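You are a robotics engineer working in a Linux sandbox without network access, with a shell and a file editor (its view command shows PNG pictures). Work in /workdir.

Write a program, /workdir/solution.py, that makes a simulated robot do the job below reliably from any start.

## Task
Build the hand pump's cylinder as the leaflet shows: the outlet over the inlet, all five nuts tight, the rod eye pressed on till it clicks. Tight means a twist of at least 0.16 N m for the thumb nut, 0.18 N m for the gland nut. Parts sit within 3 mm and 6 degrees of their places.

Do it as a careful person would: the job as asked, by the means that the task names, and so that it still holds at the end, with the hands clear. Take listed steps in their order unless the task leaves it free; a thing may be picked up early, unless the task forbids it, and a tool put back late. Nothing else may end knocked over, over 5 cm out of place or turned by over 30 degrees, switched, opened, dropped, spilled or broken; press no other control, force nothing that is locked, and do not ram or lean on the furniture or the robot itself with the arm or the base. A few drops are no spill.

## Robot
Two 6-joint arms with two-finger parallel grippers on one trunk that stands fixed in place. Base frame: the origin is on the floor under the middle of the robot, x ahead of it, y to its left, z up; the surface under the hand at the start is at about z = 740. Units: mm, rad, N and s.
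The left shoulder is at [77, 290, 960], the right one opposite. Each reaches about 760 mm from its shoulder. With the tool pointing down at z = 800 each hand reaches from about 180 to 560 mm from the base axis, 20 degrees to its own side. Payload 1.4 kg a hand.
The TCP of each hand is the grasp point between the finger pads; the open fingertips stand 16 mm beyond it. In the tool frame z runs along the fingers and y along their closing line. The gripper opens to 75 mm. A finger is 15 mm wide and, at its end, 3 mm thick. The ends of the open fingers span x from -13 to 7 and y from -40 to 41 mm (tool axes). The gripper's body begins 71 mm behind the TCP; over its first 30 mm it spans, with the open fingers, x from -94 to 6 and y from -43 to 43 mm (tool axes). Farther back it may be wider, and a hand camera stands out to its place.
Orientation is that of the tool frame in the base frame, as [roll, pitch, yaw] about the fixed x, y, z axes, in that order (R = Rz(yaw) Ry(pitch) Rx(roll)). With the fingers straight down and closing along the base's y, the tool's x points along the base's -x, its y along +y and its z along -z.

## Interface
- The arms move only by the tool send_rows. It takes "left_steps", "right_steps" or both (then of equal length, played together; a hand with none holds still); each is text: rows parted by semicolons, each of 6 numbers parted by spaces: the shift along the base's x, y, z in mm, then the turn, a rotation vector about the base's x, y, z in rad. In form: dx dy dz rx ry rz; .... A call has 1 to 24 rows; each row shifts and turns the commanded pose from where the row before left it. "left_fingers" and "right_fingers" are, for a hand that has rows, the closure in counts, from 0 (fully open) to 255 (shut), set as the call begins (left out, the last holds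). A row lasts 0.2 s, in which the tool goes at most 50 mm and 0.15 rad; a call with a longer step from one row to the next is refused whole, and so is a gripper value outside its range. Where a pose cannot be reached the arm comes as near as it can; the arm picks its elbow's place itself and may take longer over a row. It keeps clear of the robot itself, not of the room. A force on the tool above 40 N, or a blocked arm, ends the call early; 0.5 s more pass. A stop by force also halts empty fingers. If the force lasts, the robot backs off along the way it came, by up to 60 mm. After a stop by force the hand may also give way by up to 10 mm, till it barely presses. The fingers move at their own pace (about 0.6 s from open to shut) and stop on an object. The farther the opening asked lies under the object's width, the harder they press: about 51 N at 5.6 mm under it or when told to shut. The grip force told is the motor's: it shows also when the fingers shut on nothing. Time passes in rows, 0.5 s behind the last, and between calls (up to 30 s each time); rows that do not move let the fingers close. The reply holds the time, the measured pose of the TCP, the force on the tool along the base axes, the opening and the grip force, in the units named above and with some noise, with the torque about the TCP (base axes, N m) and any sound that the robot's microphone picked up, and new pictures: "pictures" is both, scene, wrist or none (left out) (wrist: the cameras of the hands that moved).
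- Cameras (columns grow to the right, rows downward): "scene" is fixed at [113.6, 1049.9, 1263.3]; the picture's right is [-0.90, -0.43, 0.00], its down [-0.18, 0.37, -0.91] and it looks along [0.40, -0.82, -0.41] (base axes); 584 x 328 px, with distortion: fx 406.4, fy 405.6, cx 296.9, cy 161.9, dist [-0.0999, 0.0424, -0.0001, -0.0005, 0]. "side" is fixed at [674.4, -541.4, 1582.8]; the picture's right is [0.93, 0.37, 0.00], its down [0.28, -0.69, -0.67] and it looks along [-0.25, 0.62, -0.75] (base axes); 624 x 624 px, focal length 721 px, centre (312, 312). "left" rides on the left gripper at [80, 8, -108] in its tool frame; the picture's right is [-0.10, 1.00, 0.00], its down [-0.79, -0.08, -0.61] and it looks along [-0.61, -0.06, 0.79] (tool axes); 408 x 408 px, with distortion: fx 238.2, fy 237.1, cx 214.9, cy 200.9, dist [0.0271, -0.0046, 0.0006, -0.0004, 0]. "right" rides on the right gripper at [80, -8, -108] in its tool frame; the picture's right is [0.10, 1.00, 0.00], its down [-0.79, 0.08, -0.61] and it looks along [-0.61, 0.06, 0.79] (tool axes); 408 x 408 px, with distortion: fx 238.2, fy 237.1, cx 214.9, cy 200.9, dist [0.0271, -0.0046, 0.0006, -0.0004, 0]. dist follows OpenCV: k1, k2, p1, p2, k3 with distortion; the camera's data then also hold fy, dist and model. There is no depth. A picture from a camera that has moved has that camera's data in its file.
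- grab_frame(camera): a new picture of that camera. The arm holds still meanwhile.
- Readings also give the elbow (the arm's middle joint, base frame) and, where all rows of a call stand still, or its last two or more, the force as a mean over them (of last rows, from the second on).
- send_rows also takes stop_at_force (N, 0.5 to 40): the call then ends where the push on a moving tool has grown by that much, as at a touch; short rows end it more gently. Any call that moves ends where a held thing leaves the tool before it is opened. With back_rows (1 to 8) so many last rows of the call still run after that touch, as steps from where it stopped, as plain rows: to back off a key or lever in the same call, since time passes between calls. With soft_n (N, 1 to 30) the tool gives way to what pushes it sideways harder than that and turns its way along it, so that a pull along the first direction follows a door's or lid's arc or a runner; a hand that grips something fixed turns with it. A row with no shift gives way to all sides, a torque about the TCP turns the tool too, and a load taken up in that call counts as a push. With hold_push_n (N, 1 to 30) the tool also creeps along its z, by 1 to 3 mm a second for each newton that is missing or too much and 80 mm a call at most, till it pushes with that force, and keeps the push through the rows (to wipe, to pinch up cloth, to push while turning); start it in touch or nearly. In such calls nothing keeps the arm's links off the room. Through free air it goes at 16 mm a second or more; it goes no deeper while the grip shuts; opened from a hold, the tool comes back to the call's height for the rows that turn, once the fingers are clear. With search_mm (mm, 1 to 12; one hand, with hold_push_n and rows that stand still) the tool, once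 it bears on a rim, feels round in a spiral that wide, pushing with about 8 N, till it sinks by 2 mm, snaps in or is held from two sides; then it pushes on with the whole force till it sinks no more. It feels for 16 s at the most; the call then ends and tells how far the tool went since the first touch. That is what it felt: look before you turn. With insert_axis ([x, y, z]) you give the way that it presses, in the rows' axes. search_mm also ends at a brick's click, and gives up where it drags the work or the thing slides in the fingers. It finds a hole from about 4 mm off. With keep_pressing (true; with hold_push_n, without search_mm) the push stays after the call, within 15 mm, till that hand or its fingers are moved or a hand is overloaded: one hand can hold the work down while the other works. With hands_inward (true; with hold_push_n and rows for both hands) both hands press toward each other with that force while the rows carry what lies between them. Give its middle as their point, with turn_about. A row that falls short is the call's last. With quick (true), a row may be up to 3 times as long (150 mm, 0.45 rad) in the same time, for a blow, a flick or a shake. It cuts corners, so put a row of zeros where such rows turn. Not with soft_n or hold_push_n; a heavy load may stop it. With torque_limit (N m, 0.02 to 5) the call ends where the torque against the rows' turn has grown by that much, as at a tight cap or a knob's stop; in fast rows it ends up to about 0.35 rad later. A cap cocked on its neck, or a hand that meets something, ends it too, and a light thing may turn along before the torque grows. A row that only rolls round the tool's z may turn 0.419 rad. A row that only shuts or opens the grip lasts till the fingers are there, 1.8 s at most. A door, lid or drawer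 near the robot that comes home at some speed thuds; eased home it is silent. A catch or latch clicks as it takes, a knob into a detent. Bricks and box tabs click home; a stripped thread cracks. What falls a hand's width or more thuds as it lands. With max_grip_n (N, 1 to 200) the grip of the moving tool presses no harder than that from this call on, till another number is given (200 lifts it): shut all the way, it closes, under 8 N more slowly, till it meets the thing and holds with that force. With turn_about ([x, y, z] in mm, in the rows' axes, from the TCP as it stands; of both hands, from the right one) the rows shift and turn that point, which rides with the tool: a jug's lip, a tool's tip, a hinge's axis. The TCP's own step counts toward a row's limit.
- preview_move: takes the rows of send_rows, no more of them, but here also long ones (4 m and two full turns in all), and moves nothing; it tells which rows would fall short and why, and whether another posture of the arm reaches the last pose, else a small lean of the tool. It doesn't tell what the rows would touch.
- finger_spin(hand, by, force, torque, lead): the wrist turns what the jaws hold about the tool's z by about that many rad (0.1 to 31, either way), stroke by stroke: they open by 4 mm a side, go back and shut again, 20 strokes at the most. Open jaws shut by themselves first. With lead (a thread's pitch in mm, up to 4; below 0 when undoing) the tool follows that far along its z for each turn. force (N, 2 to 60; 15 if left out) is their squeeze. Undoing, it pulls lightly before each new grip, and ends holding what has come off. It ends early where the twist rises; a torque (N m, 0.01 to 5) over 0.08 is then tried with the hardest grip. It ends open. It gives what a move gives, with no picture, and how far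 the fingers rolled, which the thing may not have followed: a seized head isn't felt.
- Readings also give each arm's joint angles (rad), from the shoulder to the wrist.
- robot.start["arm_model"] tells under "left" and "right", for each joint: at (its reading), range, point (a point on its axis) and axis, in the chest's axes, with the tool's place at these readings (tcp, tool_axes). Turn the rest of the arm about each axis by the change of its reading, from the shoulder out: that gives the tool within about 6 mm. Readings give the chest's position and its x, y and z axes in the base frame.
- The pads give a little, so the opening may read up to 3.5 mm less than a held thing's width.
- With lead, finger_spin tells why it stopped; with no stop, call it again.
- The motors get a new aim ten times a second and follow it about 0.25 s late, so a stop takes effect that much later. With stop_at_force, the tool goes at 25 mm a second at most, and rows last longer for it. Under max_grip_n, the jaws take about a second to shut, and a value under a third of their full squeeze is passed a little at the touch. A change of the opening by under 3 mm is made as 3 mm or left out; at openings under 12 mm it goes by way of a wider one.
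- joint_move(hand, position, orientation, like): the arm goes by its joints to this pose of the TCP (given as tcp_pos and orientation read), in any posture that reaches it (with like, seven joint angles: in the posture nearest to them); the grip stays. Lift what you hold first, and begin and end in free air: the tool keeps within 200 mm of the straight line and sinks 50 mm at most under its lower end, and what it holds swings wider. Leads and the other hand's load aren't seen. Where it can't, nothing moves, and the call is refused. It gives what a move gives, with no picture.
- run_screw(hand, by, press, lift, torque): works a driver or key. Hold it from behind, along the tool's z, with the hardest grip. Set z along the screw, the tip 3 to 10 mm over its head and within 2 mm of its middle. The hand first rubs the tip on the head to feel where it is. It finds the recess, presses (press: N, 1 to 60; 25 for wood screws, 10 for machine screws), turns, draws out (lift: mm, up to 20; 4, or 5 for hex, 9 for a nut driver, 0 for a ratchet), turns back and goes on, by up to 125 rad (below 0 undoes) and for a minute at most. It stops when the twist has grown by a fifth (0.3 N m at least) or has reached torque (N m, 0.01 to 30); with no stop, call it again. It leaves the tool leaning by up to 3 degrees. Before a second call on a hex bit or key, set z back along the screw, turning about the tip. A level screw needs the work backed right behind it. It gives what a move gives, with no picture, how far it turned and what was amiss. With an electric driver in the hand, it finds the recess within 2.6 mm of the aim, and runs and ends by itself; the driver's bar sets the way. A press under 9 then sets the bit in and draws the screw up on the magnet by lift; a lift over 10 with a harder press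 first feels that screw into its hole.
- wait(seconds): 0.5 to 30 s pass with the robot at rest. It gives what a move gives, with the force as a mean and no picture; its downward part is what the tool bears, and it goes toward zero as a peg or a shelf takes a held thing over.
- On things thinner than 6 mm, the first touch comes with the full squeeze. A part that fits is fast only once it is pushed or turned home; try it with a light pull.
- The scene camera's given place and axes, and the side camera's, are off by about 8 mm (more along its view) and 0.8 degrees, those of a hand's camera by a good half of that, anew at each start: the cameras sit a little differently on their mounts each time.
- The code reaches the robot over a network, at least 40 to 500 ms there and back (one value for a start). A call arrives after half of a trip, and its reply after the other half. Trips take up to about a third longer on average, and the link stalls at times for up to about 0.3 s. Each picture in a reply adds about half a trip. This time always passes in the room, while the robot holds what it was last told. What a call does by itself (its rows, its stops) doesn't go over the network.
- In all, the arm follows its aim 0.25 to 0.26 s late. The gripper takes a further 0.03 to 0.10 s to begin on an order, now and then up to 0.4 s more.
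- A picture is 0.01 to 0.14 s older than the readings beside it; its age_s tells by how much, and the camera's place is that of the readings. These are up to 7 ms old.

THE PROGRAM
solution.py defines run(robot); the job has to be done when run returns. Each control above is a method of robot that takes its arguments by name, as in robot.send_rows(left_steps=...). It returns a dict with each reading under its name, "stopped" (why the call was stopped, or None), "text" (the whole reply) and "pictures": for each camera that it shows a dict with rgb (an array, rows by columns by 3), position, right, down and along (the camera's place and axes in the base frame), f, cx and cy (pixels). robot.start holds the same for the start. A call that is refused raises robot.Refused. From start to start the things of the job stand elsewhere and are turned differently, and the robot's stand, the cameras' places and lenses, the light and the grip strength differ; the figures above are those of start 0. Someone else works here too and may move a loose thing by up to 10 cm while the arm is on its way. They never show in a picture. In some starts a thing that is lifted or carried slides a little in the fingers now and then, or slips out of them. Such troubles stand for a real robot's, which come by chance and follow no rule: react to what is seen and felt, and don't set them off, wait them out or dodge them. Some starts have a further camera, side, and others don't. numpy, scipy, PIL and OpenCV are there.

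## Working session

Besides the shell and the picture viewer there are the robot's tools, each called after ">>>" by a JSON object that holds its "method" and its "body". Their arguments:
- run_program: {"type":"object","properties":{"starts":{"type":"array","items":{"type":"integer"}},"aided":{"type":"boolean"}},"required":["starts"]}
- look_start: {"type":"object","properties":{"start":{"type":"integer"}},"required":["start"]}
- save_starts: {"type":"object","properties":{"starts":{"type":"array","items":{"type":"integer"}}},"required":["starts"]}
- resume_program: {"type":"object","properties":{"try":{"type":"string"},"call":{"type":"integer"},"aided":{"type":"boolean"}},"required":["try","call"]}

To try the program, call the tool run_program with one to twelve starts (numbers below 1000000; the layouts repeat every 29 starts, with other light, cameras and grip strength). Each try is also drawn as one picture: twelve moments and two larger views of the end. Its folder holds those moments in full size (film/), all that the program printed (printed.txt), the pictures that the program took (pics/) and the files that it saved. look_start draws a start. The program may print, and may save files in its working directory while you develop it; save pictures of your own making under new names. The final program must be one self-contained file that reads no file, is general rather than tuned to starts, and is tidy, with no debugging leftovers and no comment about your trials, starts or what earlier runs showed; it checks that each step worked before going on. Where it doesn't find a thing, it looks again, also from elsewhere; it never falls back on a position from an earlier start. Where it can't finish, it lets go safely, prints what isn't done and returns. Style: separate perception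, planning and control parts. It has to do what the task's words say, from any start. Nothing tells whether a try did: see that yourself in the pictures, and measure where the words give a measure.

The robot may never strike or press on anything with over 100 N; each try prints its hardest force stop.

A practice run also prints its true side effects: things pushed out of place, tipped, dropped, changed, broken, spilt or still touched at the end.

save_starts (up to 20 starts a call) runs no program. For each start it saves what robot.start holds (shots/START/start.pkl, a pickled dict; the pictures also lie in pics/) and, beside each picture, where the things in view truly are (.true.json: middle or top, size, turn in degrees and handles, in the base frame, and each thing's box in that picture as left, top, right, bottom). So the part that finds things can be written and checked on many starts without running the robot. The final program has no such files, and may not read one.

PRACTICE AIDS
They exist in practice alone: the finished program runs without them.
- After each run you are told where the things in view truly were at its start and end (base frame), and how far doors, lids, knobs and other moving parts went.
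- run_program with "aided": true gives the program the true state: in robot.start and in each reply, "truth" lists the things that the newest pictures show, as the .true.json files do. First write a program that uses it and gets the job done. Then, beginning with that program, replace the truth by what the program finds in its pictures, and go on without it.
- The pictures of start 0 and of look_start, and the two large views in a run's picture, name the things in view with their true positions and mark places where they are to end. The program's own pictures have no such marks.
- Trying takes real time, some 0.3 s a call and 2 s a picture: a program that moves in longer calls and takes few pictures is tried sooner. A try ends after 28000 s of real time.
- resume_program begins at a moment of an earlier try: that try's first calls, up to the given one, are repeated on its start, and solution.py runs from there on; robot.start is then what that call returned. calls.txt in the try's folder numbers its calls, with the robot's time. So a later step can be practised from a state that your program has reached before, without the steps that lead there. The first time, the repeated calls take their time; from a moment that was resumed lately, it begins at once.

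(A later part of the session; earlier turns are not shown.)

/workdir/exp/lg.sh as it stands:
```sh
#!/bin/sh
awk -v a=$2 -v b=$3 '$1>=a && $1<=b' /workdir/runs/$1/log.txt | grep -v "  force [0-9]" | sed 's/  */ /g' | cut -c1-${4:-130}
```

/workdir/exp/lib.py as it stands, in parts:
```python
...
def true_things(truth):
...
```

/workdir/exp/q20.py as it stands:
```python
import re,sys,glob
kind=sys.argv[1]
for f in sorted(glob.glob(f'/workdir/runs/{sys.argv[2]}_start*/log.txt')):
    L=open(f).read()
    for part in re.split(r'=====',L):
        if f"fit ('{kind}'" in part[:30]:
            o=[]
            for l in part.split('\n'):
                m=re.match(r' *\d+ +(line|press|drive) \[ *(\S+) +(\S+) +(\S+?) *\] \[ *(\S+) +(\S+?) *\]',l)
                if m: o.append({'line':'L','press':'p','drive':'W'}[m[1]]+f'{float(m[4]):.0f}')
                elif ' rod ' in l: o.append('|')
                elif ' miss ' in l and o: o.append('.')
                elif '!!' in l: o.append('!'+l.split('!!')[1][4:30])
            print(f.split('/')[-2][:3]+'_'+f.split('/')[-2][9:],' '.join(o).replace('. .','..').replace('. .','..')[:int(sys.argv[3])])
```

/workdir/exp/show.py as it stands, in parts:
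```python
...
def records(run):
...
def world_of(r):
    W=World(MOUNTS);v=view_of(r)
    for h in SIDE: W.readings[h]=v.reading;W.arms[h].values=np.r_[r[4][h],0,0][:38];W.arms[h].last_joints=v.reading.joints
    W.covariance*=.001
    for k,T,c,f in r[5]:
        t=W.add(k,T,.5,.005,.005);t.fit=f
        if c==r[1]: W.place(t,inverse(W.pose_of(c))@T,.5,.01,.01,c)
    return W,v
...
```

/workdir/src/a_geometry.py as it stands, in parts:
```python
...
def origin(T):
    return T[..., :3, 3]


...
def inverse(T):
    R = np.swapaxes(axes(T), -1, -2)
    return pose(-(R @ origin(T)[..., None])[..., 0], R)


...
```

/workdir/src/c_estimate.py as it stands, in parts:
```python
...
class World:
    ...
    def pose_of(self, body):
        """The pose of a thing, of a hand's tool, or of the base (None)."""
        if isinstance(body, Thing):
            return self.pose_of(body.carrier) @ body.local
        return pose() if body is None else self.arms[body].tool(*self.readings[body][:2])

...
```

```bash
cd /workdir/exp; export OMP_NUM_THREADS=1; python q20.py barrel '03[57]' 200; grep -n "=====" ../runs/041_start25/log.txt | head -5; ./lg.sh 041_start25 $(grep "===== 2" ../runs/041_start25/log.txt | awk '{print $1}') $(grep "===== 3" ../runs/041_start25/log.txt | awk '{print $1}') 110
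```

```text
035_0 L50 L50 . L49 L49 .. L49 L49 . L49 L49 . L50 L49 . L51 L49 .. L49 p49 W49 W49 .. L50 p49 W49 W49 ... L50 L51 ! barrel does not go on.... L51 L51 . L51 L52 . L51 L51 . L51 L52 . L51 L52 . L51 L51 . L50
035_1 L40 p39 p39 p38 p37 p34 p29 p29 p28 p28
035_2 L40 p37 p37 p37 p36 p31 p28 p28 p28
035_3 L49 L50 . L49 L49 ..... L46 p43 W43 W43 ... L43 p43 W43 W43 . L43 p42 p42 p42 p42 p37 p32 p28 p28 p28
035_4 L50 L50 . L50 L50 ... L50 p50 W50 W50 . L50 p50 W49 W50 . L49 p49 W49 W49 . L49 p53 W52 W53 . L54 L52 . L54 L53 ...... L40 p36 p32 p28
035_5 L40 p38 p38 p38 p35 p30 p29 p29 p29
035_6 L40 p39 p39 p38 p37 p33 p28 p28
035_7 L49 L50 . L49 L49 . L47 p45 W44 W44 ..... L44 p43 W43 W43 . L43 p43 W43 W42 .. L43 p42 p42 p42 p40 p39 p36 p30 p28 p28 p28
035_8 L49 L49 ... L45 p44 W44 W44 .. L44 p44 W44 W44 . L44 p44 W43 W43 ... L43 p43 W43 W43 . L43 p43 W43 W43 . L43 p43 W43 W43 . L43 p43 W43 W43 .... L43 p43 W42 W43 . L43 p43 W42 W42 .... L42 p42 W42 W42 p
035_9 L41 p41 p39 p37 p37 p33 p28
037_10 L40 p40 p39 p38 p36 p32 p28 p28 p28
037_12 L44 p42 p41 p40 p40 p34 p28 p28 p28 p28
037_13 ! barrel is not where it wa .. L45 L46 . L46 L47 . L46 L46 .. L46 L48 . L48 L49 .... L49 ! barrel does not go on. ! barrel is to be looked fo ! barrel cannot be reached. ! barrel cannot be reached.
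037_15 L44 p40 p40 p39 p35 p29 p29 p29 p28
037_16 L40 p40 p39 p39 p39 p33 p28 p28 p27
037_17 L48 ... L45 p45 W44 W44 ...... L44 p41 p41 p39 p38 p37 p37 p35 p31 p28 p28 p28
037_18 L47 p43 W43 W43 ... L43 p40 p41 p41 p40 p38 p34 p29 p28 p28
36:  62 ===== 0 fit ('ball',) 260.8
74: 137 ===== 1 fit ('barrel seal',) 454.0
97: 185 ===== 2 fit ('barrel',) 564.0
161: 290 ===== 3 fit ('piston',) 796.3
186: 316 ===== 4 fit ('disc',) 846.0
 185 released ((0.78), (1.0), 91) [ 0.37 0.5 40.18]
 185 ===== 2 fit ('barrel',) 564.0
 185 move barrel left [ 3.14 20. 0.28] from [577.26 197.96 739.79] 0 to None
 186 hover barrel ((0.69), (0.3), 186)
 189 miss [ 0.95 -1.21 2.23] 0
 190 width 51.9
 191 held ((0.66), (0.9), 195) [ 0.35 0.18 -0.16 -0. 0. 0. ] 51.9
 193 chose 0.81 1.63 [ 0.48 -0.32 41.74] 0.35 [-0. 0.01]
 196 miss [-2.05 0.39 -0.01] -0.59
 199 miss [-1.44 1.06 -0. ] -1.29
 202 miss [1.49 0.56 0. ] -0.38
 205 miss [ 2.11 -1.56 0. ] 1.94
 208 miss [ 1.23 -1. 0. ] 2.97
 211 miss [-0.34 -0.02 -0. ] 0.8
 212 line [ 0.06 0.16 45.35] [0.4 0.2] [0.0, 0.3, 2.5] 51.9 
 213 press [-0.25 0.19 45.29] [0.3 0.1] [0.0, 0.5, 5.4] 51.9 
 214 drive [ 1.49 0.94 45.08] [ 0. -0.1] [-1.4, 0.1, 2.0] 51.9 
 215 drive [-0.13 0.11 44.67] [0.2 0.2] [-1.4, 0.6, 2.6] 51.9 
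 218 miss [-0.89 0.31 -0. ] -0.45
 221 miss [0.04 0.81 0. ] 0.07
 222 line [-0.83 1.01 44.49] [0.3 0.3] [-0.3, -0.1, 6.1] 51.9 
 223 press [-0.79 1.01 44.4 ] [ 0.3 -0.1] [-0.5, -0.7, 8.3] 51.9 
 224 drive [-0.77 0.64 44.23] [0.4 0.1] [-2.3, 0.8, 2.1] 51.9 
 225 drive [-0.59 0.67 44.28] [-0.1 0.3] [-1.8, -0.4, 2.5] 51.9 
 228 miss [ 0.51 0.61 -0. ] -0.61
 231 miss [ 1.32 -0.39 0. ] 0.78
 234 miss [-2.74 -0.41 -0.01] 0.01
 237 miss [ 0.53 -0.42 -0. ] -0.05
 238 line [-0.06 -2. 44.15] [-0. 0.3] [-0.5, -0.9, 6.0] 51.9 
 239 press [ 0.04 -1.92 43.98] [0.1 0.3] [-2.1, 0.4, 11.1] 51.9 
 240 drive [ 0.03 -1.54 43.71] [0.1 0.6] [-2.5, -0.2, 4.0] 51.9 
 241 drive [ 0.82 -1.16 43.65] [0. 0.1] [-2.3, 1.4, 3.5] 51.9 
 244 miss [ 0.97 -0.69 0. ] 0.38
 247 miss [-0.78 1.11 0. ] -1.07
 250 miss [-0.76 -0.98 0. ] 0.56
 253 miss [-0.31 -0.18 0. ] -0.22
 254 line [-0.1 1.13 43.72] [0.3 0.5] [-0.6, -0.3, 7.1] 51.9 
 255 press [-0.38 2.29 42.86] [ 0.3 -0.1] [-1.1, 0.9, 12.3] 51.9 
 256 drive [-0.6 2.19 42.85] [ 0.4 -0.1] [2.3, -1.1, -0.1] 51.9 
 257 drive [-0.83 2.11 42.96] [ 0.3 -0.1] [-2.9, 0.0, 2.9] 51.9 
 260 miss [-0.11 0.69 -0. ] 0.08
 261 line [-0.34 -2.96 45.03] [0.3 0.8] [-0.6, 0.6, 8.7] 51.9 
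 262 press [-0.41 -3.19 44.79] [0.2 0.3] [-1.7, 0.0, 15.1] 51.9 
 263 drive [ 0.1 0.82 42.88] [ 0.2 -0. ] [1.9, 0.6, -0.4] 51.9 
 264 drive [-0.15 1.25 42.6 ] [ 0. -0.] [-3.5, -0.4, 3.2] 51.9 
 267 miss [-1.66 -0.04 0. ] -1.08
 270 miss [-1.1 0.03 0. ] -0.87
 273 miss [ 1.89 -0.12 0.01] 1.45
 276 miss [ 1.69 -0.92 0. ] 1.38
 279 miss [0.67 0.66 0. ] 1.46
 280 line [-0.17 1.2 42.63] [0.2 0.8] [0.0, 0.9, 3.1] 51.9 
 281 press [-0.53 0.84 35.13] [0.1 0.5] [0.2, 0.2, 9.5] 51.9 
 282 press [-0.04 0.75 35. ] [0.1 0.5] [0.1, 0.6, 3.2] 51.9 
 283 press [-0.06 0.58 34.97] [0.2 0.2] [0.5, 0.2, 7.1] 51.9 
 284 press [-0.18 0.63 34.75] [0.1 0.1] [-1.2, 0.7, 8.8] 51.9 
 285 press [-0.26 0.79 28.58] [0.2 0.3] [-1.4, -0.3, 9.3] 51.9 
 286 press [-0.26 1.03 28.29] [0.1 0.1] [-0.4, 0.0, 12.1] 51.9 
 287 press [ 0.02 1.24 28.07] [0.2 0.1] [-1.8, 2.6, 17.4] 51.9 
 290 released ((0.65), (0.7), 161) [-0.14 0.11 29.19]
 290 ===== 3 fit ('piston',) 796.3
 290 move piston left [ 3.69 50. 0.35] from [691.62 223.07 740.16] 0 to None
 291 hover piston ((0.81), (2.4), 59)
 293 miss [ 0.29 -0.9 1.07] 0
 294 width 9.0
 295 held ((0.81), (2.6), 83) [ 0.01 0.37 0.15 -0. -0.01 0. ] 9.0
 299 miss [-5.56 1.82 -0.01] -1.48
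 302 miss [-1.47 -0.15 -0. ] -0.03
 305 miss [-0.36 -0.53 -0. ] -1.25
 306 line [ 0.36 1.04 137.86] [-0.1 0.6] [0.7, 0.7, 0.0] 9.0 
 307 press [ 0.35 -3.74 128.56] [-0.1 0.9] [1.9, 0.4, -0.4] 9.0 
 308 press [ -0.06 -2.71 113.68] [-0. 0.4] [0.3, 0.2, 0.0] 9.0 
 309 press [ 0.29 -5.53 91.87] [0.1 0.9] [0.7, -0.3, 0.4] 9.0 
 310 press [ 0.2 -4. 73.81] [0. 0.6] [1.0, 0.0, -0.1] 9.0 
 311 press [-0.24 -2.27 55.78] [-0.1 0.6] [-0.6, 0.7, -0.1] 9.0 
 312 press [-0.2 -0.33 45.73] [-0. 0.2] [-0.8, 0.5, 2.9] 9.0 
 313 press [-0.2 1.5 45.44] [-0.2 -0.1] [-0.5, -0.3, 3.0] 9.0 
 316 released ((0.89), (0.9), 58) [ 0.01 -0.1 45.43]
 316 ===== 4 fit ('disc',) 846.0
 316 move disc right [ 5.37 10. 0.39] from [ 530.49 -212.53 760.75] 0 to [358. 36. 740.]
 318 hover disc ((0.88), (0.1), 84)
 320 miss [0.97 0.19 1. ] 0
 321 width 36.6
 322 held ((0.82), (0.4), 82) [-0.34 -0.06 -0.22 -0. 0. 0. ] 36.6
 325 put [-0.01 1.16 5.35 0. 0. -0. ]
 327 move disc left [ 2.79 10. 0.72] from [358.18 37.48 740.02] 0 to None
 329 hover disc ((0.96), (0.5), 82)
 331 miss [ 2.03 -2.18 1.37] 0
 334 miss [ 0.65 -1.32 0.42] 0
 336 width 35.9
 337 held ((0.81), (3.3), 83) [-1.06 -0.03 -0.19 0. -0.01 -0. ] 35.9
 339 rod [ 0.05 0.61 207.87]
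 342 miss [ 0.88 -0.92 0. ] 0.63
 345 miss [ 0.33 -0.46 0. ] 0.68
 346 line [ 0.83 1.76 204.87] [ 0. -0.5] [-0.2, -0.6, 1.1] 35.9 
 347 press [ 0.56 -0.23 197.46] [0.4 1. ] [1.5, 0.5, 0.8] 36.4 
 348 press [ 0.33 1.61 189.97] [0.2 0.4] [2.2, -1.3, 0.5] 36.4 
 349 press [ 0.47 0.42 185.08] [0.3 0.5] [1.2, -0.3, 1.1] 36.4 
 352 released ((0.53), (1.9), 46) [-0.05 0.11 60.93]
 352 ===== 5 fit ('head',) 926.2
 352 move head left [ 3.43 -10. 0.36] from [486.78 407.31 739.71] 0 to None
 353 hover head ((0.82), (0.9), 239)
 355 miss [-0.83 -0.81 0.8 ] 0
 356 width 19.8
 357 held ((0.77), (0.3), 251) [-0.19 0.03 -0.25 -0. 0. -0. ] 19.8
 360 rod [ 0. 0. 207.8]
 363 miss [-1.05 1.07 -0. ] -2.09
 366 miss [0.44 2.11 0. ] -2.32
 369 miss [ 0.7 -0.42 0. ] 1.53
 370 line [ -1.14 0.32 196.16] [0.5 0.2] [-0.4, 0.4, -1.0] 19.8 
 371 press [ -0.38 -1.76 187.39] [0.5 0.6] [0.4, 0.6, -1.3] 19.8 
 372 press [ -0.27 -0.56 173.98] [ 0.6 -0. ] [1.2, -0.2, -1.0] 19.8 
 373 press [ -1. -0.93 155.79] [0.5 0. ] [0.5, -0.2, -1.2] 19.8 
 374 press [ -0.55 -0.45 148.78] [ 0.6 -0.3] [-1.1, 0.6, 7.5] 19.6 
 375 press [ -1.21 -0.42 147.79] [ 1.4 -0.3] [-1.9, -0.4, 12.1] 19.6 
 376 press [ -1.09 -0.66 138.29] [0.7 0.5] [0.1, 0.1, 4.9] 19.8 
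 379 released ((0.84), (2.5), 204) [ -0.17 -0.23 138.54]
 379 ===== 6 fit ('thumb nut', 0) 981.9
 379 move thumb nut left [ 2.01 10. 0.25] from [406.82 70.75 739.85] 0 to None
 380 hover thumb nut ((0.77), (0.4), 55)
 382 miss [ 1.15 -3.63 1.28] 0
 385 miss [0.97 1.43 1.78] 0
 386 width 21.4
 387 held ((0.91), (0.4), 43) [-0.4 0.01 -0.21 0. 0. -0. ] 21.4
 390 line [ 30.75 33.22 167.99] [-0.2 0.2] [0.1, 0.2, 3.6] 21.4 
 391 press [ 30.55 33.23 168.06] [-0.3 0.2] [0.7, 0.4, 3.4] 21.4 
 394 miss [0.99 0.35 0. ] 0.45
 397 miss [-1.58 -1.69 -0. ] 0.01
 400 miss [-1.45 0.49 -0. ] -2.84
 403 miss [1.05 1.07 0. ] 1.06
 406 miss [ 1.06 -0.22 0. ] 2.7
 407 line [ 34.12 34.96 164.24] [0.5 0.2] [-0.4, -0.1, 0.6] 21.4 
 410 released ((0.89), (0.2), 56) [ 33.95 34. 164.09]
 410 ===== 7 run down ('thumb nut', 0) 1041.4
 410 spanner 0.0 3.49
 413 miss [ 0.6 0.43 -0.04] 0
 417 stroke 163.98 3.46 [-0.07, -0.1, 0.06] [1.2, -0.8, 2.2] 21.9 [-0.02 -0. 0. ] [-0.08 0.14]
 421 stroke 163.46 3.45 [0.0, -0.1, 0.06] [1.0, -1.2, 3.4] 22.2 [-0. -0.01 0. ] [-0.11 0.11]
 425 stroke 163.11 3.44 [-0.05, -0.08, 0.03] [1.0, -0.1, 4.1] 21.9 [0.01 0.02 0. ] [-0.13 0.09]
 429 stroke 162.55 3.44 [0.0, -0.07, 0.01] [0.9, -0.8, 3.3] 22.2 [ 0. 0.03 -0. ] [-0.15 0.04]
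 433 stroke 162.07 3.45 [0.01, -0.08, 0.06] [0.7, -2.0, 4.0] 21.9 [-0.03 0.02 0. ] [-0.13 0.01]
 437 stroke 161.76 3.44 [-0.05, -0.06, 0.06] [1.4, -0.2, 0.6] 22.2 [-0.01 0.02 0. ] [-0.14 0. ]
 441 stroke 161.27 3.45 [-0.05, -0.1, 0.03] [1.1, -0.9, 0.6] 21.8 [ 0.01 0.05 -0. ] [-0.16 -0. ]
 445 stroke 160.97 3.44 [-0.04, -0.05, 0.09] [1.4, -1.2, 0.2] 22.2 [0.02 0.08 0. ] [-0.17 -0.01]
 449 stroke 160.26 3.45 [-0.07, -0.09, 0.05] [0.9, 0.5, 0.2] 21.8 [ 0.01 -0.01 0. ] [-0.19 -0.02]
 453 stroke 159.77 3.45 [-0.07, -0.09, 0.06] [1.8, -1.6, 1.3] 22.3 [-0.03 -0.02 -0. ] [-0.16 -0.02]
 457 stroke 159.35 3.44 [-0.06, -0.11, 0.04] [0.6, -0.7, 0.1] 21.8 [-0.01 -0. 0. ] [-0.18 -0.02]
 461 stroke 158.94 3.45 [-0.05, -0.1, 0.05] [0.4, -1.9, 0.7] 22.2 [-0.01 0.1 -0. ] [-0.15 -0.06]
 465 stroke 158.38 3.45 [-0.07, -0.1, 0.07] [0.9, -0.7, 0.2] 21.8 [-0. -0.01 -0. ] [-0.09 -0.06]
 467 ===== 8 fit ('thumb nut', 2) 1165.3
 467 move thumb nut left [ 3.55 20. 0.9 ] from [470.48 -42.8 740.01] 0 to None
 469 hover thumb nut ((0.79), (0.1), 56)
 472 miss [-2.82 1.5 -1.75] 0
 476 miss [ 2.3 -0.23 -0.61] 0
 477 width 21.4
 478 held ((0.85), (0.1), 48) [ 0.1 -0.01 0.02 0. 0. -0. ] 21.4
 481 line [-38.8 -35.18 168.79] [-0.2 0.3] [-0.6, -1.5, 5.2] 21.4 
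 482 press [-38.72 -35.34 169.06] [-0.3 0.2] [0.0, 0.7, 2.2] 21.4 
 485 miss [-0.24 -0.32 -0. ] 0.55
 486 line [-34.35 -34.19 166.61] [0.1 0. ] [1.0, -0.1, 1.0] 21.4 
 489 released ((0.86), (5.0), 56) [-34.09 -34.24 163.53]
 489 ===== 9 run down ('thumb nut', 2) 1212.5
 489 spanner 0.35 3.58
 492 miss [ 1.59 -0.85 1.5 ] 0
 495 miss [0.25 0.49 0.1 ] 0
 499 stroke 163.06 3.56 [-0.02, 0.02, 0.03] [-2.7, -1.6, 2.0] 22.1 [-0.18 0.1 0. ] [-0.03 0.12]
 503 stroke 162.5 3.54 [0.04, 0.07, 0.02] [-2.0, -1.5, 2.2] 21.9 [-0.11 0.17 0. ] [-0.02 0.16]
 507 stroke 162.0 3.53 [-0.01, 0.07, 0.06] [-1.5, -2.3, 1.7] 22.3 [-0.15 0.15 0.01] [-0.01 0.18]
 511 stroke 161.44 3.54 [0.03, 0.07, 0.07] [-1.1, -1.6, 0.4] 22.1 [-0.04 0.16 0. ] [-0.02 0.21]
 515 stroke 160.96 3.54 [0.01, 0.13, 0.02] [-1.6, -1.1, 0.2] 22.1 [-0.04 0.18 0. ] [-0.03 0.23]
 519 stroke 160.39 3.55 [0.01, 0.08, 0.03] [-1.1, -1.9, 0.2] 22.2 [-0.09 0.09 -0. ] [-0.04 0.22]
 523 stroke 159.9 3.54 [-0.01, 0.03, 0.07] [-2.4, -1.6, -1.2] 21.9 [-0.08 0.17 0.01] [-0.05 0.21]
 527 stroke 159.4 3.54 [0.02, 0.1, 0.06] [-2.2, -2.0, -0.8] 22.1 [-0.05 0.02 0. ] [-0.05 0.22]
 531 stroke 158.83 3.54 [0.01, 0.07, 0.0] [-2.1, -1.8, 0.4] 22.2 [-0.07 0.12 0. ] [-0.03 0.2 ]
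 533 ===== 10 fit ('thumb nut', 1) 1308.6
 533 move thumb nut right [ 4.32 38. 0.44] from [615.35 -79.97 739.77] 0 to [358. 36. 740.]
 535 hover thumb nut ((0.89), (0.3), 67)
 537 miss [-2.13 1.35 -1.25] 0
 538 width 21.6
 539 held ((0.88), (0.5), 58) [-0.02 -0.05 -0.15 0. 0. -0. ] 21.6
 542 put [ 0.62 -0.67 0.64 -0. -0. -0. ]
 544 move thumb nut left [ 1.98 10. 0.24] from [358.21 35.92 740.03] 0 to None
 546 hover thumb nut ((0.84), (0.1), 54)
 548 miss [-0.45 -0.57 0.01] 0
 549 width 21.4
 550 held ((0.94), (0.1), 43) [ 0.09 -0.01 -0. 0. 0. -0. ] 21.4
 553 line [-37.61 34.95 168.31] [-0.3 0.4] [1.1, -0.4, 6.9] 21.4 
 554 press [-37.71 34.86 168.35] [-0.5 0.3] [0.7, -0.2, 4.9] 21.4 
 557 miss [0.35 0.25 0. ] -0.62
 558 line [-34.42 34.14 164.47] [-0.1 0.3] [-1.0, -1.7, 0.7] 21.4 
 561 released ((0.9), (0.8), 56) [-34.14 33.9 163.47]
 561 ===== 11 run down ('thumb nut', 1) 1381.0
 561 spanner 0.0 3.58
 564 miss [1.72 0.08 0.34] 0
 567 miss [-0.83 0.15 0.74] 0
 571 stroke 163.43 3.55 [0.0, -0.05, 0.05] [1.4, -0.2, 2.6] 22.1 [-0.02 0. 0. ] [0.03 0.24]
 575 stroke 163.07 3.53 [0.03, -0.04, 0.03] [2.4, 0.1, 2.9] 22.3 [ 0.04 -0.01 0. ] [-0.02 0.24]
 579 stroke 162.58 3.52 [0.05, -0.1, 0.09] [1.6, -0.2, 3.6] 22.1 [ 0.1 -0.05 0. ] [-0.07 0.22]
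 583 stroke 162.08 3.53 [0.01, -0.13, 0.0] [1.5, 0.4, 3.3] 21.9 [ 0.02 -0.03 -0. ] [-0.11 0.22]
 587 stroke 161.71 3.53 [0.02, -0.1, 0.05] [1.5, 0.8, 0.2] 22.3 [ 0.03 -0.01 0. ] [-0.18 0.22]
 591 stroke 161.26 3.53 [0.01, -0.11, 0.04] [2.0, 0.4, -0.4] 21.9 [0.07 0.02 0. ] [-0.2 0.22]
 595 stroke 160.7 3.53 [0.0, -0.08, 0.03] [2.1, -0.9, 1.4] 21.8 [0.02 0.01 0. ] [-0.24 0.23]
 599 stroke 160.3 3.53 [0.03, -0.12, 0.05] [1.0, -0.3, 0.3] 21.8 [-0.01 0.02 -0. ] [-0.25 0.23]
 603 stroke 159.9 3.53 [-0.01, -0.07, 0.03] [1.5, 1.1, 0.2] 22.1 [-0.01 -0.02 0. ] [-0.25 0.23]
 607 stroke 159.46 3.53 [0.0, -0.08, 0.07] [2.1, 0.4, 0.3] 22.2 [-0.02 0.04 -0. ] [-0.29 0.21]
 611 stroke 158.95 3.54 [0.03, -0.1, 0.03] [2.5, -1.0, 1.1] 21.9 [-0.04 0.01 -0. ] [-0.33 0.2 ]
 613 ===== 12 fit ('thumb nut', 3) 1495.1
 613 move thumb nut right [ 4.13 20. 0.26] from [ 577.09 -307.97 740.06] 0 to [358. 24. 740.]
 615 hover thumb nut ((0.92), (0.2), 58)
 617 miss [1.67 0.04 0.67] 0
 618 width 21.9
 619 held ((0.9), (0.2), 63) [ 0.06 0.01 -0.05 -0. 0. 0. ] 21.9
 622 put [-0.37 -1.1 0.67 -0. -0. -0. ]
 624 move thumb nut left [2.09 0. 0.19] from [357.55 23.23 740.01] 0 to None
 626 hover thumb nut ((0.81), (0.4), 53)
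 628 miss [-1.15 0.19 0.41] 0
 629 width 21.9
 630 held ((0.78), (0.4), 46) [-0.29 0.04 -0.15 -0. 0. -0. ] 21.9
 633 line [ 31.82 -31.76 168.5 ] [-0.1 0.3] [1.2, -0.4, 5.7] 21.9 
 634 press [ 31.72 -32. 168.82] [-0.2 0.3] [0.5, -0.8, 1.4] 21.9 
 637 miss [ 0.75 -1.41 0. ] -0.21
 640 miss [-0.11 1.18 0. ] -0.79
 643 miss [ 0.51 -0.65 0. ] -0.53
 644 line [ 33.89 -34.18 163.63] [0.2 0.1] [0.3, -2.8, 2.2] 21.9 
 647 released ((0.87), (0.3), 55) [ 34.01 -34.06 163.15]
 647 ===== 13 run down ('thumb nut', 3) 1576.8
 647 spanner 0.35 3.58
 650 miss [ 0. -0.08 -0.07] 0
 654 stroke 163.29 3.56 [0.02, 0.03, 0.03] [-1.6, -1.0, 0.4] 22.2 [-0.1 0.19 0. ] [-0.15 0.1 ]
 658 stroke 162.8 3.54 [-0.06, 0.0, 0.07] [-2.2, -1.1, 3.4] 22.2 [-0.1 0.16 0. ] [-0.14 0.1 ]
 662 stroke 162.32 3.55 [0.01, 0.0, 0.02] [-2.3, -1.7, 2.2] 21.9 [-0.06 0.1 0. ] [-0.13 0.11]
 666 stroke 161.73 3.54 [0.01, 0.01, 0.08] [-2.0, -0.2, -0.1] 22.2 [-0.04 0.09 0. ] [-0.13 0.14]
 670 stroke 161.22 3.54 [0.02, 0.03, 0.05] [-2.3, -1.0, -0.4] 21.9 [-0.04 0.16 -0. ] [-0.11 0.13]
 674 stroke 160.6 3.53 [0.0, 0.06, 0.06] [-2.0, -0.3, 0.4] 22.1 [-0.07 0.01 -0. ] [-0.08 0.15]
 678 stroke 160.08 3.55 [-0.01, 0.03, 0.07] [-1.2, -1.0, 0.6] 22.3 [-0.01 0.06 0. ] [-0.05 0.16]
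 682 stroke 159.55 3.54 [0.01, 0.08, 0.03] [-2.1, -0.5, 0.7] 22.1 [-0.01 0.12 0. ] [-0.01 0.22]
 686 stroke 159.0 3.54 [0.01, 0.03, 0.07] [-1.4, -1.2, -0.4] 22.1 [-0.05 0.07 0. ] [-0.02 0.26]
 688 ===== 14 tighten ('thumb nut', (0, 2, 1, 3)) 1670.1
 688 spanner 0.0 3.4
 691 miss [-1.88 0.11 0.02] 0
 694 miss [-0.13 1.17 -0.06] 0
 696 [696] stopped in row 18 (left hand): the torque grew by the amount asked; the commanded pose is now the measured one
 699 stroke 157.26 1.76 [-0.15, 0.0, 0.04] [0.6, 0.1, 2.2] 21.4 d pose is now the measured one [ 0.31 -0.54 0. ] [0.16 0.23]
 701 spanner 0.35 3.58
 704 miss [ 0.27 -0.96 0.19] 0
 707 miss [-0.08 -0.66 1.34] 0
 711 stroke 158.58 2.29 [-0.04, 0.0, 0.07] [-3.2, 0.0, 8.4] 21.4 [-0.15 0.38 0. ] [0.2 0.39]
 715 stroke 158.32 2.28 [-0.07, 0.03, 0.17] [-1.2, -0.6, 7.3] 21.4 [-0.01 0.18 -0. ] [0.13 0.41]
 717 spanner 0.0 3.49
 720 miss [ 0.57 0.06 -0.8 ] 0
 724 stroke 158.15 2.29 [-0.03, -0.02, 0.02] [3.6, 0.9, 6.3] 21.4 [-0.03 -0.03 -0. ] [0.01 0.38]
 728 stroke 157.87 2.28 [-0.05, -0.12, 0.15] [3.1, 0.9, 7.0] 21.4 [ 0.16 0.02 -0. ] [-0.04 0.37]
 730 spanner 0.35 3.58
 733 miss [1.29 0.16 1.35] 0
 736 miss [ 1.04 0.76 -0.64] 0
 740 stroke 158.45 2.3 [0.09, -0.05, 0.04] [-1.4, -2.1, 3.7] 21.8 [0.09 0.21 0.01] [-0.13 0.35]
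 745 stroke 158.06 2.3 [0.01, -0.01, 0.04] [-3.0, -0.1, 7.5] 21.9 [0.06 0.09 0. ] [-0.16 0.36]
 747 spanner 0.0 3.4
 750 miss [-0.28 -0.27 -0.62] 0
 752 [752] stopped in row 5 (left hand): the torque grew by the amount asked; the commanded pose is now the measured one
 755 stroke 157.65 0.16 [-0.09, -0.08, -0.13] [2.6, 0.9, 2.2] 21.8 d pose is now the measured one [ 0.61 -0.16 -0. ] [-0.08 0.32]
 757 spanner 0.35 3.58
 760 miss [ 0.45 -1.49 0.65] 0
 763 miss [ 0.12 -0.67 -0.38] 0
 765 [765] stopped in row 10 (left hand): the torque grew by the amount asked; the commanded pose is now the measured one
 768 stroke 157.98 0.89 [0.15, 0.18, -0.23] [-0.1, -0.1, 1.7] 21.4 d pose is now the measured one [-0.01 1.22 0. ] [-0.09 0.37]
 770 spanner 0.0 3.49
 773 miss [-1.87 -0.06 -1.26] 0
 776 miss [ 1.71 1.81 -0.18] 0
 779 miss [ 0.09 1.23 -0.12] 0
 781 [781] stopped in row 6 (left hand): the torque grew by the amount asked; the commanded pose is now the measured one
 784 stroke 157.54 0.46 [0.0, -0.12, -0.13] [-0.3, -0.4, 0.4] 21.4 d pose is now the measured one [ 0.6 -0.14 0. ] [-0.07 0.35]
 786 spanner 0.35 3.58
 789 miss [-1.22 0.19 -1.17] 0
 792 miss [1.01 0.35 0.32] 0
 794 [794] stopped in row 18 (left hand): the torque grew by the amount asked; the commanded pose is now the measured one
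 797 stroke 157.71 1.75 [0.08, -0.08, -0.13] [-0.7, -0.5, 2.2] 21.6 d pose is now the measured one [0.05 0.1 0. ] [-0.09 0.35]
 799 spanner 0.0 3.4
 802 miss [-2.5 0.27 -0.83] 0
 805 miss [ 0.57 -1.58 -0.48] 0
 808 miss [ 1.09 -0.82 1.17] 0
 810 [810] stopped in row 5 (left hand): the torque grew by the amount asked; the commanded pose is now the measured one
 813 stroke 157.52 0.18 [-0.12, -0.11, -0.16] [2.3, 0.3, 2.3] 21.8 d pose is now the measured one [ 0.44 -0.11 -0. ] [-0.02 0.28]
 815 spanner 0.35 3.58
 818 miss [ 0.39 -0.56 0.1 ] 0
 820 [820] stopped in row 11 (left hand): the torque grew by the amount asked; the commanded pose is now the measured one
 823 stroke 157.9 0.94 [0.1, 0.06, -0.27] [-0.4, -0.4, 1.8] 21.4 d pose is now the measured one [-0.27 0.3 0. ] [-0.05 0.3 ]
 825 spanner 0.0 3.49
 828 miss [ 0. 1.84 -0.39] 0
 831 miss [-0.7 0.02 0.1 ] 0
 833 [833] stopped in row 4 (left hand): the torque grew by the amount asked; the commanded pose is now the measured one
 836 stroke 157.6 0.09 [0.01, -0.16, -0.09] [0.8, 0.6, 1.8] 21.8 d pose is now the measured one [0.39 0.22 0. ] [-0.05 0.29]
 838 spanner 0.35 3.58
 841 miss [ 0.79 0.3 -0.3 ] 0
 843 [843] stopped in row 17 (left hand): the torque grew by the amount asked; the commanded pose is now the measured one
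 846 stroke 157.46 1.54 [0.19, 0.04, -0.22] [-0.6, -0.3, 2.6] 21.4 d pose is now the measured one [ 0.24 -0.02 0. ] [-0.09 0.24]
 848 spanner 0.0 3.4
 851 miss [-0.14 1.5 -0.36] 0
 854 miss [-0.57 -0.85 0.31] 0
 856 [856] stopped in row 4 (left hand): the torque grew by the amount asked; the commanded pose is now the measured one
 859 stroke 157.46 0.11 [-0.03, -0.06, -0.22] [2.8, 1.2, 3.9] 21.6 d pose is now the measured one [ 0.19 -0.28 0. ] [-0. 0.17]
 861 spanner 0.35 3.58
 864 miss [-0.05 -0.78 0.02] 0
 866 [866] stopped in row 8 (left hand): the torque grew by the amount asked; the commanded pose is now the measured one
 869 stroke 157.65 0.67 [0.08, 0.08, -0.15] [-0.2, -0.5, 1.9] 21.9 d pose is now the measured one [-0.33 0.33 -0. ] [-0.06 0.17]
 871 spanner 0.0 3.49
 874 miss [ 0.97 -0.53 1.74] 0
 877 miss [-0.99 -0.22 -1.7 ] 0
 879 [879] stopped in row 4 (left hand): the torque grew by the amount asked; the commanded pose is now the measured one
 882 stroke 157.44 0.06 [-0.05, -0.13, -0.1] [0.8, 0.0, 1.9] 21.8 d pose is now the measured one [-0.07 0.35 -0. ] [-0.08 0.14]
 884 spanner 0.35 3.58
 887 miss [-0.29 0.08 -0.12] 0
 889 [889] stopped in row 4 (left hand): the torque grew by the amount asked; the commanded pose is now the measured one
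 892 stroke 157.45 0.07 [0.07, 0.1, -0.12] [-1.3, 0.8, 0.5] 21.8 d pose is now the measured one [ 0.37 -0.1 0. ] [-0.13 0.14]
 894 ===== 15 fit ('gland seal',) 2062.6
 894 move gland seal left [ 4.31 30. 0.52] from [ 486.41 -103.59 760.16] 0 to None
 895 hover gland seal ((0.9), (0.1), 53)
 897 miss [-2.33 1.34 -4.28] 0
 900 miss [-3.85 3.83 -6.08] 0
 903 miss [ 4.49 -3.91 7.39] 0
 906 miss [-1.84 0.77 -4.07] 0
 909 miss [0.9 0.49 1.6 ] 0
 910 width 18.8
 911 held ((0.79), (1.6), 54) [-0.26 0.06 0.05 -0. 0. 0. ] 18.8
 915 miss [1.82 0.93 0. ] 0.96
 918 miss [-0.2 0.02 -0. ] 1.22
 919 line [ 0.23 0.9 205.17] [ 0.3 -0.2] [-0.4, 0.4, 4.4] 18.8 
 920 press [ 0.16 1.13 204.78] [ 0.3 -0.1] [-0.2, 0.0, 2.9] 18.8 
 921 drive [ 0.47 0.41 204.63] [0.1 0.1] [-0.8, -0.1, 0.5] 18.8 
 922 drive [ 0.15 1.06 204.66] [ 0.3 -0.3] [-3.1, 0.7, 0.9] 18.8 
 925 miss [-0.38 -0.04 -0. ] -2.85
 926 line [ 0.7 0.68 204.82] [0.2 0.2] [1.1, -0.9, 0.7] 18.8 
 927 press [ -0.08 1.58 203.56] [0.7 0. ] [0.2, -1.0, 5.6] 18.8 
 929 press [ -0.1 1.54 203.62] [ 0.6 -0.1] [-0.6, 0.7, 3.5] 18.6 
 930 press [ -0.16 1.74 203.5 ] [ 0.6 -0.2] [-0.3, -0.1, 4.5] 18.6 
 931 press [ -0.64 1.73 199.24] [ 0.7 -0.2] [-0.9, 0.1, 5.5] 18.6 
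 932 press [ -0.64 2.21 193.11] [ 0.8 -0.3] [-1.1, 0.9, 8.9] 18.6 
 933 press [ -0.55 2.03 183.15] [ 0.8 -0.5] [-1.5, 0.4, 8.8] 18.6 
 934 press [ -0.72 1.79 173.14] [0.8 0.1] [-0.9, 0.1, 6.4] 18.6 
 937 released ((0.69), (1.5), 44) [ -0.33 0.05 174.12]
 937 ===== 16 fit ('gland nut',) 2156.2
 937 move gland nut left [ 3.49 30. 0.38] from [ 317.77 -229. 739.93] 0 to None
 938 hover gland nut ((0.76), (0.8), 73)
 941 miss [-1.28 2.75 -0.01] 0
 945 miss [-1.97 2.47 0.22] 0
 949 miss [1.27 1.24 0.08] 0
 950 width 28.6
 951 held ((0.78), (3.1), 70) [-0.33 -0.03 -0.51 0. 0. -0. ] 28.5
 955 miss [-0.18 0.26 -0. ] -1.79
 956 line [ -0.59 -0.13 189.3 ] [-0.1 -0. ] [-0.6, -0.6, 0.2] 28.5 
 957 press [ -0.21 -0.29 186.43] [0.2 0. ] [-0.1, -0.2, 0.6] 28.5 
 958 press [ -0.67 -2.25 182.1 ] [0.2 0.7] [0.5, 0.2, -0.2] 28.5 
 959 press [ -0.46 -2.1 173.41] [0.2 0.7] [0.0, 0.2, -0.1] 28.5 
 960 press [ -0.37 -1.13 169.56] [0. 0.5] [0.0, 0.6, 1.7] 28.3 
 963 released ((0.82), (1.5), 57) [ -0.25 -0.08 169.08]
 963 ===== 17 run down ('gland nut',) 2210.5
 963 spanner 0.0 4.01
 966 miss [ 0.74 -1.24 1.65] 0
 969 miss [-0.24 0.94 -1.68] 0
 973 stroke 169.39 3.99 [-0.06, -0.08, 0.07] [1.6, 0.6, 0.6] 29.1 [0.05 0.05 0.01] [-0.08 0.24]
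 977 stroke 168.8 3.96 [-0.05, -0.12, 0.04] [0.3, -1.5, 3.7] 28.6 [ 0.05 0.06 -0. ] [-0.08 0.22]
 981 stroke 167.99 3.96 [-0.03, -0.12, 0.05] [1.2, -0.5, 2.3] 28.8 [ 0.06 -0.05 -0. ] [-0.06 0.2 ]
 985 stroke 167.23 3.96 [-0.05, -0.08, 0.06] [2.2, -0.1, 2.6] 28.8 [ 0.01 -0.02 0. ] [-0.04 0.2 ]
 987 ===== 18 tighten ('gland nut',) 2267.8
 987 spanner 0.0 4.01
 990 miss [-0.23 -0.01 0.28] 0
 994 stroke 166.5 2.29 [0.05, -0.13, 0.04] [1.7, 0.4, 6.3] 28.9 [0.08 0.15 0. ] [-0.04 0.11]
 998 stroke 166.0 2.29 [0.01, -0.04, 0.05] [2.7, -1.1, 6.0] 28.6 [0.03 0.02 0. ] [-0.03 0.09]
1000 spanner 0.0 4.01
1003 miss [ 0.91 -0.24 0.74] 0
1005 [1005] stopped in row 23 (left hand): the torque grew by the amount asked; the commanded pose is now the measured one
1008 stroke 165.42 2.15 [-0.11, -0.02, -0.13] [-0.3, 0.9, 0.5] 28.5 d pose is now the measured one [0.15 0.36 0.01] [0.01 0.02]
1010 spanner 0.0 4.01
1013 miss [-0.63 -0.03 0.21] 0
1015 [1015] stopped in row 4 (left hand): the torque grew by the amount asked; the commanded pose is now the measured one
1018 stroke 165.23 0.06 [-0.03, -0.16, -0.16] [2.1, 1.5, 2.2] 28.6 d pose is now the measured one [0.26 0.44 0. ] [ 0.02 -0.03]
1020 spanner 0.0 4.01
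1023 miss [ 0.66 -0.17 -0.85] 0
1025 [1025] stopped in row 4 (left hand): the torque grew by the amount asked; the commanded pose is now the measured one
1028 stroke 165.04 0.06 [-0.02, -0.14, -0.2] [0.7, 0.0, 2.6] 28.3 d pose is now the measured one [ 0.09 -0.21 0. ] [ 0.05 -0.09]
1030 ===== 19 fit ('buffer',) 2349.4
1030 move buffer left [ 2.28 10. 0.36] from [416.89 -10.25 740.21] 0 to None
1031 hover buffer ((0.87), (0.4), 59)
1033 miss [-0.11 -1.32 -0.22] 0
1034 width 20.7
1035 held ((0.59), (1.1), 51) [-0.33 -0.04 0.04 -0. -0. 0. ] 20.6
1039 miss [-0.67 1.12 -0. ] -0.37
1042 miss [ 1.23 -1.49 0. ] -0.46
1045 miss [-1.27 0.96 -0. ] -0.71
1048 miss [0.39 0.16 0. ] -0.28
1049 line [ -0.53 1.66 203.97] [0.1 0.2] [0.4, -0.3, 1.1] 20.6 
1051 press [ -0.4 0.54 195.26] [0. 0.5] [1.6, 0.1, 1.0] 22.6 
1052 press [ -0.44 0.1 186.34] [0.2 0.4] [2.2, 0.5, 0.8] 22.6 
1053 press [ -0.61 -0.11 182.95] [0.2 0.4] [1.1, -1.9, 0.4] 22.6 
1056 released ((0.55), (6.5), 51) [ -0.77 -0.04 181.93]
1056 ===== 20 fit ('eye',) 2402.2
1056 move eye right [ 7.54 -90. 0.32] from [403.28 -69.04 761.2 ] 89 to [357.14 -83.14 749. ]
```

```bash
cd /workdir/exp; export OMP_NUM_THREADS=1; cat > q30.py <<'E'
"""barrel and seal truth at the touching calls"""
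from show import *
import re
for run in sys.argv[2:]:
    L=open(f'/workdir/runs/{run}/log.txt').read()
    part=[p for p in L.split('=====') if "fit ('barrel',)" in p[:30]][0]
    calls={int(m[1]):m[2][0] for m in re.finditer(r'^ *(\d+) +(line|press|drive) \[',part,re.M)}
    F=None;o=[]
    for r in records(run):
        T=true_things(r[6]);F=next((P for k,P,t in T if k=='foot'),F)
        if r[0] not in calls: continue
        W,v=world_of(r);e=inverse(W.the('foot').local)@W.pose_of(W.the('barrel'))
        g=lambda kind:next((f"{x[0]:.1f},{x[1]:.1f},{x[2]:.0f}"+(f"t{t['tilt']}" if t['tilt'] else '') for k,P,t in T if k==kind for x in [origin(inverse(F)@P)]),'-')
        o.append(f"{r[0]}{calls[r[0]]} e{e[0,3]:.1f},{e[1,3]:.1f},{e[2,3]:.1f} B{g('barrel')} S{g('barrel seal')}")
        if e[2,3]<40.5 or len(o)>=int(sys.argv[1]): break
    print(run);print('\n'.join(o))
E
python q30.py 22 041_start25 041_start22 041_start28
```

```text
041_start25
212l e0.1,0.2,45.4 B0.1,0.7,44 S0.1,0.7,40
213p e-0.3,0.2,45.3 B0.3,-0.3,44 S0.1,0.7,40
214d e1.5,0.9,45.1 B2.1,1.0,44 S0.1,0.7,39
215d e-0.1,0.1,44.7 B0.3,-0.3,44 S0.1,0.7,39
222l e-0.8,1.0,44.5 B-0.0,1.6,43 S0.1,0.7,39
223p e-0.8,1.0,44.4 B0.1,0.7,43 S0.1,0.7,39
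224d e-0.8,0.6,44.2 B0.1,0.7,43 S0.1,0.7,39
225d e-0.6,0.7,44.3 B0.1,0.7,43 S0.1,0.7,39
238l e-0.1,-2.0,44.1 B0.5,-1.3,43 S0.1,0.7,39
239p e0.0,-1.9,44.0 B0.5,-1.3,43 S0.1,0.7,38
240d e0.0,-1.5,43.7 B0.5,-1.3,43 S0.1,0.7,38
241d e0.8,-1.2,43.7 B1.5,-1.1,42 S0.1,0.7,38
254l e-0.1,1.1,43.7 B-0.0,1.6,43 S0.1,0.7,38
255p e-0.4,2.3,42.9 B0.1,0.7,42 S0.3,-0.3,37
256d e-0.6,2.2,42.8 B0.1,0.7,42 S0.3,-0.3,37
257d e-0.8,2.1,43.0 B0.1,0.7,42 S0.3,-0.3,37
261l e-0.3,-3.0,45.0 B-0.1,-3.5,44t1 S0.3,-0.3,37
262p e-0.4,-3.2,44.8 B0.1,-4.4,44 S0.3,-0.3,37
263d e0.1,0.8,42.9 B0.3,-0.3,42 S0.3,-0.3,37
264d e-0.2,1.2,42.6 B0.3,-0.3,41 S0.3,-0.3,37
280l e-0.2,1.2,42.6 B-0.0,1.6,41t1 S0.3,-0.3,37
281p e-0.5,0.8,35.1 B0.1,0.7,34 S0.3,-0.3,30
041_start22
219l e14.9,-1.6,46.1 B15.0,-1.2,45 S4.3,-0.7,19t31
220l e12.9,-1.9,46.3 B9.7,-1.0,44t3 S3.0,-0.1,21t27
236l e-0.3,-0.5,45.3 B-0.1,-0.1,44t1 S0.8,0.2,39t1
237p e-0.5,-0.5,45.4 B-0.1,-0.1,44t1 S0.8,0.2,39t1
238d e1.3,-1.0,45.5 B0.8,0.2,44 S0.8,0.2,39
239d e1.4,-0.3,45.2 B0.8,0.2,44 S0.8,0.2,39
246l e-0.4,0.3,44.9 B-0.5,0.8,44 S0.8,0.2,39
247p e-0.3,0.4,44.9 B-0.5,0.8,44 S0.8,0.2,39
248d e0.4,0.8,45.1 B0.5,1.1,43 S0.8,0.2,39
249d e0.8,0.7,44.9 B0.5,1.1,43 S0.8,0.2,39
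262l e0.6,-2.2,44.8 B0.2,-1.1,43 S0.5,1.1,39
263p e0.5,-2.0,44.1 B0.2,-1.1,43 S0.5,1.1,38
264d e1.6,0.0,44.3 B0.8,0.2,43 S0.5,1.1,38
265d e1.5,-0.1,44.0 B0.8,0.2,43 S0.5,1.1,38
284l e0.2,0.6,43.6 B0.1,2.1,42t1 S0.5,1.1,38t1
285p e0.0,0.7,37.2 B0.5,1.1,36 S0.5,1.1,32
041_start28
151l e1.0,6.1,46.0 B1.1,2.8,44t2 S0.4,0.7,31t10
152p e0.6,6.4,44.3 B1.1,2.8,42t2 S0.4,0.7,32t7
153d e0.2,5.1,43.8 B2.2,1.9,42t3 S0.4,0.7,32t7
154d e0.7,4.6,43.6 B2.2,1.9,42t3 S0.4,0.7,32t7
164l e0.8,0.8,45.0 B1.4,0.8,44 S0.4,0.7,33t6
165p e0.4,0.8,43.5 B1.4,0.8,42 S0.4,0.7,34t4
166d e0.6,0.7,43.1 B1.4,0.8,42 S0.4,0.7,34t4
167d e0.6,0.4,43.0 B1.4,0.8,42 S0.4,0.7,34t3
183l e0.5,-0.4,42.8 B1.5,-0.2,42 S0.4,0.7,34t3
184p e0.2,-0.6,39.8 B1.5,-0.2,39 S0.4,0.7,34
```

```bash
cd /workdir/exp; export OMP_NUM_THREADS=1; sed -i 's/e\[2,3\]<40.5 or/e[2,3]<38 or/' q30.py; python q30.py 50 041_start26 | awk 'NR<28 || NR%3==0'; python q30.py 18 041_start17 | tail -14; python q30.py 40 035_start8 | awk 'NR%3==0'
```

```text
041_start26
357l e-0.4,16.9,47.0 B-0.5,16.0,46 S-0.5,5.0,21t26
358l e-0.5,10.5,48.0 B0.5,8.0,46t2 S0.5,2.0,20t26
365l e0.0,13.7,44.9 B0.5,14.0,44 S0.5,2.0,20t26
366l e0.6,10.5,47.0 B0.5,8.0,45t2 S0.5,2.0,22t24
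382l e-2.4,10.6,49.0 B-0.5,4.0,47t4 S0.5,1.0,24t19
383p e-2.1,22.7,43.4 B-1.5,9.0,40t9 S0.5,1.0,25t17
385d e0.1,17.6,44.6 B0.5,6.0,41t7 S0.5,0.0,25t17
386p e1.2,11.0,42.2 B0.5,6.0,41t8 S0.5,0.0,25t17
388d e1.2,9.5,46.7 B-0.5,-2.0,48t1 S0.5,0.0,25t16
389d e-1.3,-2.4,43.0 B-2.5,-12.0,43t3 S0.5,0.0,25t16
405l e0.9,-1.4,42.9 B-0.5,-13.0,45t1 S0.5,0.0,25t16
406p e1.3,0.1,42.3 B-0.5,-13.0,44t2 S0.5,0.0,25t16
407d e1.6,0.6,42.5 B-0.5,-12.0,44t1 S0.5,0.0,25t16
408d e1.8,-0.4,42.3 B0.5,-13.0,44t2 S0.5,0.0,25t16
418l e-0.4,-1.5,43.1 B-1.5,-14.0,45t2 S0.5,0.0,25t16
419p e0.5,2.6,41.7 B-1.5,-12.0,44t1 S0.5,0.0,26t16
420p e0.4,2.3,41.9 B-1.5,-11.0,44t1 S0.5,0.0,26t16
421p e0.6,2.4,41.7 B-1.5,-12.0,44t1 S0.5,0.0,26t16
422p e0.5,2.7,41.6 B-1.5,-11.0,44t1 S0.5,0.0,26t15
423p e0.5,4.9,41.7 B-1.5,-11.0,44t1 S0.5,0.0,26t15
424p e0.7,5.4,39.8 B-1.5,-11.0,44t1 S0.5,0.0,26t15
425p e1.5,11.2,41.0 B-0.5,-8.0,44t2 S0.5,0.0,26t15
426p e2.1,12.9,41.0 B-0.5,-7.0,44t2 S0.5,0.0,26t15
427p e2.3,12.0,43.1 B-1.5,-8.0,44t1 S0.5,0.0,26t15
428p e4.6,22.8,45.6 B-0.5,-6.0,44 S0.5,0.0,26t14
430d e10.6,20.6,60.3 B3.5,-15.0,52t5 S0.5,0.0,26t14
433p e7.1,-2.7,51.8 B1.5,-40.0,50t1 S0.5,0.0,26t14
436p e6.2,8.5,49.3 B1.5,-37.0,45t2 S0.5,0.0,26t14
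441p e6.0,14.4,54.1 B1.5,-37.0,45t2 S0.5,0.0,26t14
485d e1.2,3.3,44.3 B-1.5,-3.0,44t2 S-0.5,1.0,27t13
494p e1.1,5.9,44.2 B-1.5,-2.0,44t2 S-0.5,1.0,27t13
500l e1.5,3.0,43.8 B-1.5,-5.0,44t2 S-0.5,1.0,27t13
503d e2.4,2.6,43.5 B-1.5,-6.0,44t2 S-0.5,1.0,27t13
509d e0.5,3.3,43.4 B-2.5,-6.0,44t2 S-0.5,1.0,27t12
260l e-0.6,0.4,44.8 B0.1,1.4,44 S0.8,-0.4,36t3
261p e-0.6,0.2,43.8 B-0.5,0.1,43 S0.8,-0.4,37t2
262d e0.3,0.3,43.5 B0.4,0.5,42 S0.8,-0.4,37t1
263d e0.5,-0.7,43.2 B0.8,-0.4,42 S0.8,-0.4,37t1
273l e-0.7,-0.7,43.0 B-0.1,-0.8,42 S0.8,-0.4,37
274p e-0.5,-0.8,42.8 B-0.1,-0.8,42 S0.8,-0.4,37
275d e-0.6,-0.2,42.8 B-0.5,0.1,42 S0.8,-0.4,37
276d e0.0,-0.2,42.9 B0.4,0.5,41 S0.8,-0.4,37
286l e-0.1,-1.3,42.9 B-0.1,-0.8,42 S0.8,-0.4,37
287p e0.1,-1.4,42.3 B-0.1,-0.8,41 S0.8,-0.4,37
288d e0.1,-1.1,42.3 B0.8,-0.4,41 S0.8,-0.4,37
289d e0.4,-1.1,42.3 B0.8,-0.4,41 S0.8,-0.4,36
296l e-0.1,1.9,45.1 B0.1,1.4,44 S0.8,-0.4,36
297p e0.2,2.9,44.8 B-0.3,2.4,44 S0.8,-0.4,36
135l e-0.0,-2.5,49.0 B-2.0,-2.9,48t1 S1.8,-0.9,44t1
149d e2.1,0.5,44.2 B1.8,-0.9,44 S-0.1,-0.3,39
158p e0.9,1.9,43.9 B1.1,0.3,43t1 S-0.1,-0.3,39t1
164l e1.0,1.5,43.7 B1.1,0.3,43t1 S-0.1,-0.3,38t1
167d e0.8,0.9,43.4 B-0.1,-0.3,43 S-0.1,-0.3,38t1
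180d e-1.0,-0.0,43.4 B-1.4,-1.0,43t1 S-0.1,-0.3,38t1
186p e-1.0,0.2,43.3 B-1.4,-1.0,42t1 S-0.1,-0.3,38t1
192l e-0.2,0.2,43.3 B-0.1,-0.3,43 S-0.1,-0.3,38
195d e1.1,-0.3,42.8 B0.8,-0.6,42 S-0.1,-0.3,38
201d e1.0,-0.5,43.0 B0.5,-1.6,42 S-0.1,-0.3,38
217p e-0.5,-0.8,42.6 B-0.4,-1.3,42 S-0.1,-0.3,37
223l e0.5,0.2,42.5 B-0.1,-0.3,42 S-0.1,-0.3,37
226d e0.7,-0.0,42.4 B-0.1,-0.3,42 S-0.1,-0.3,37
```

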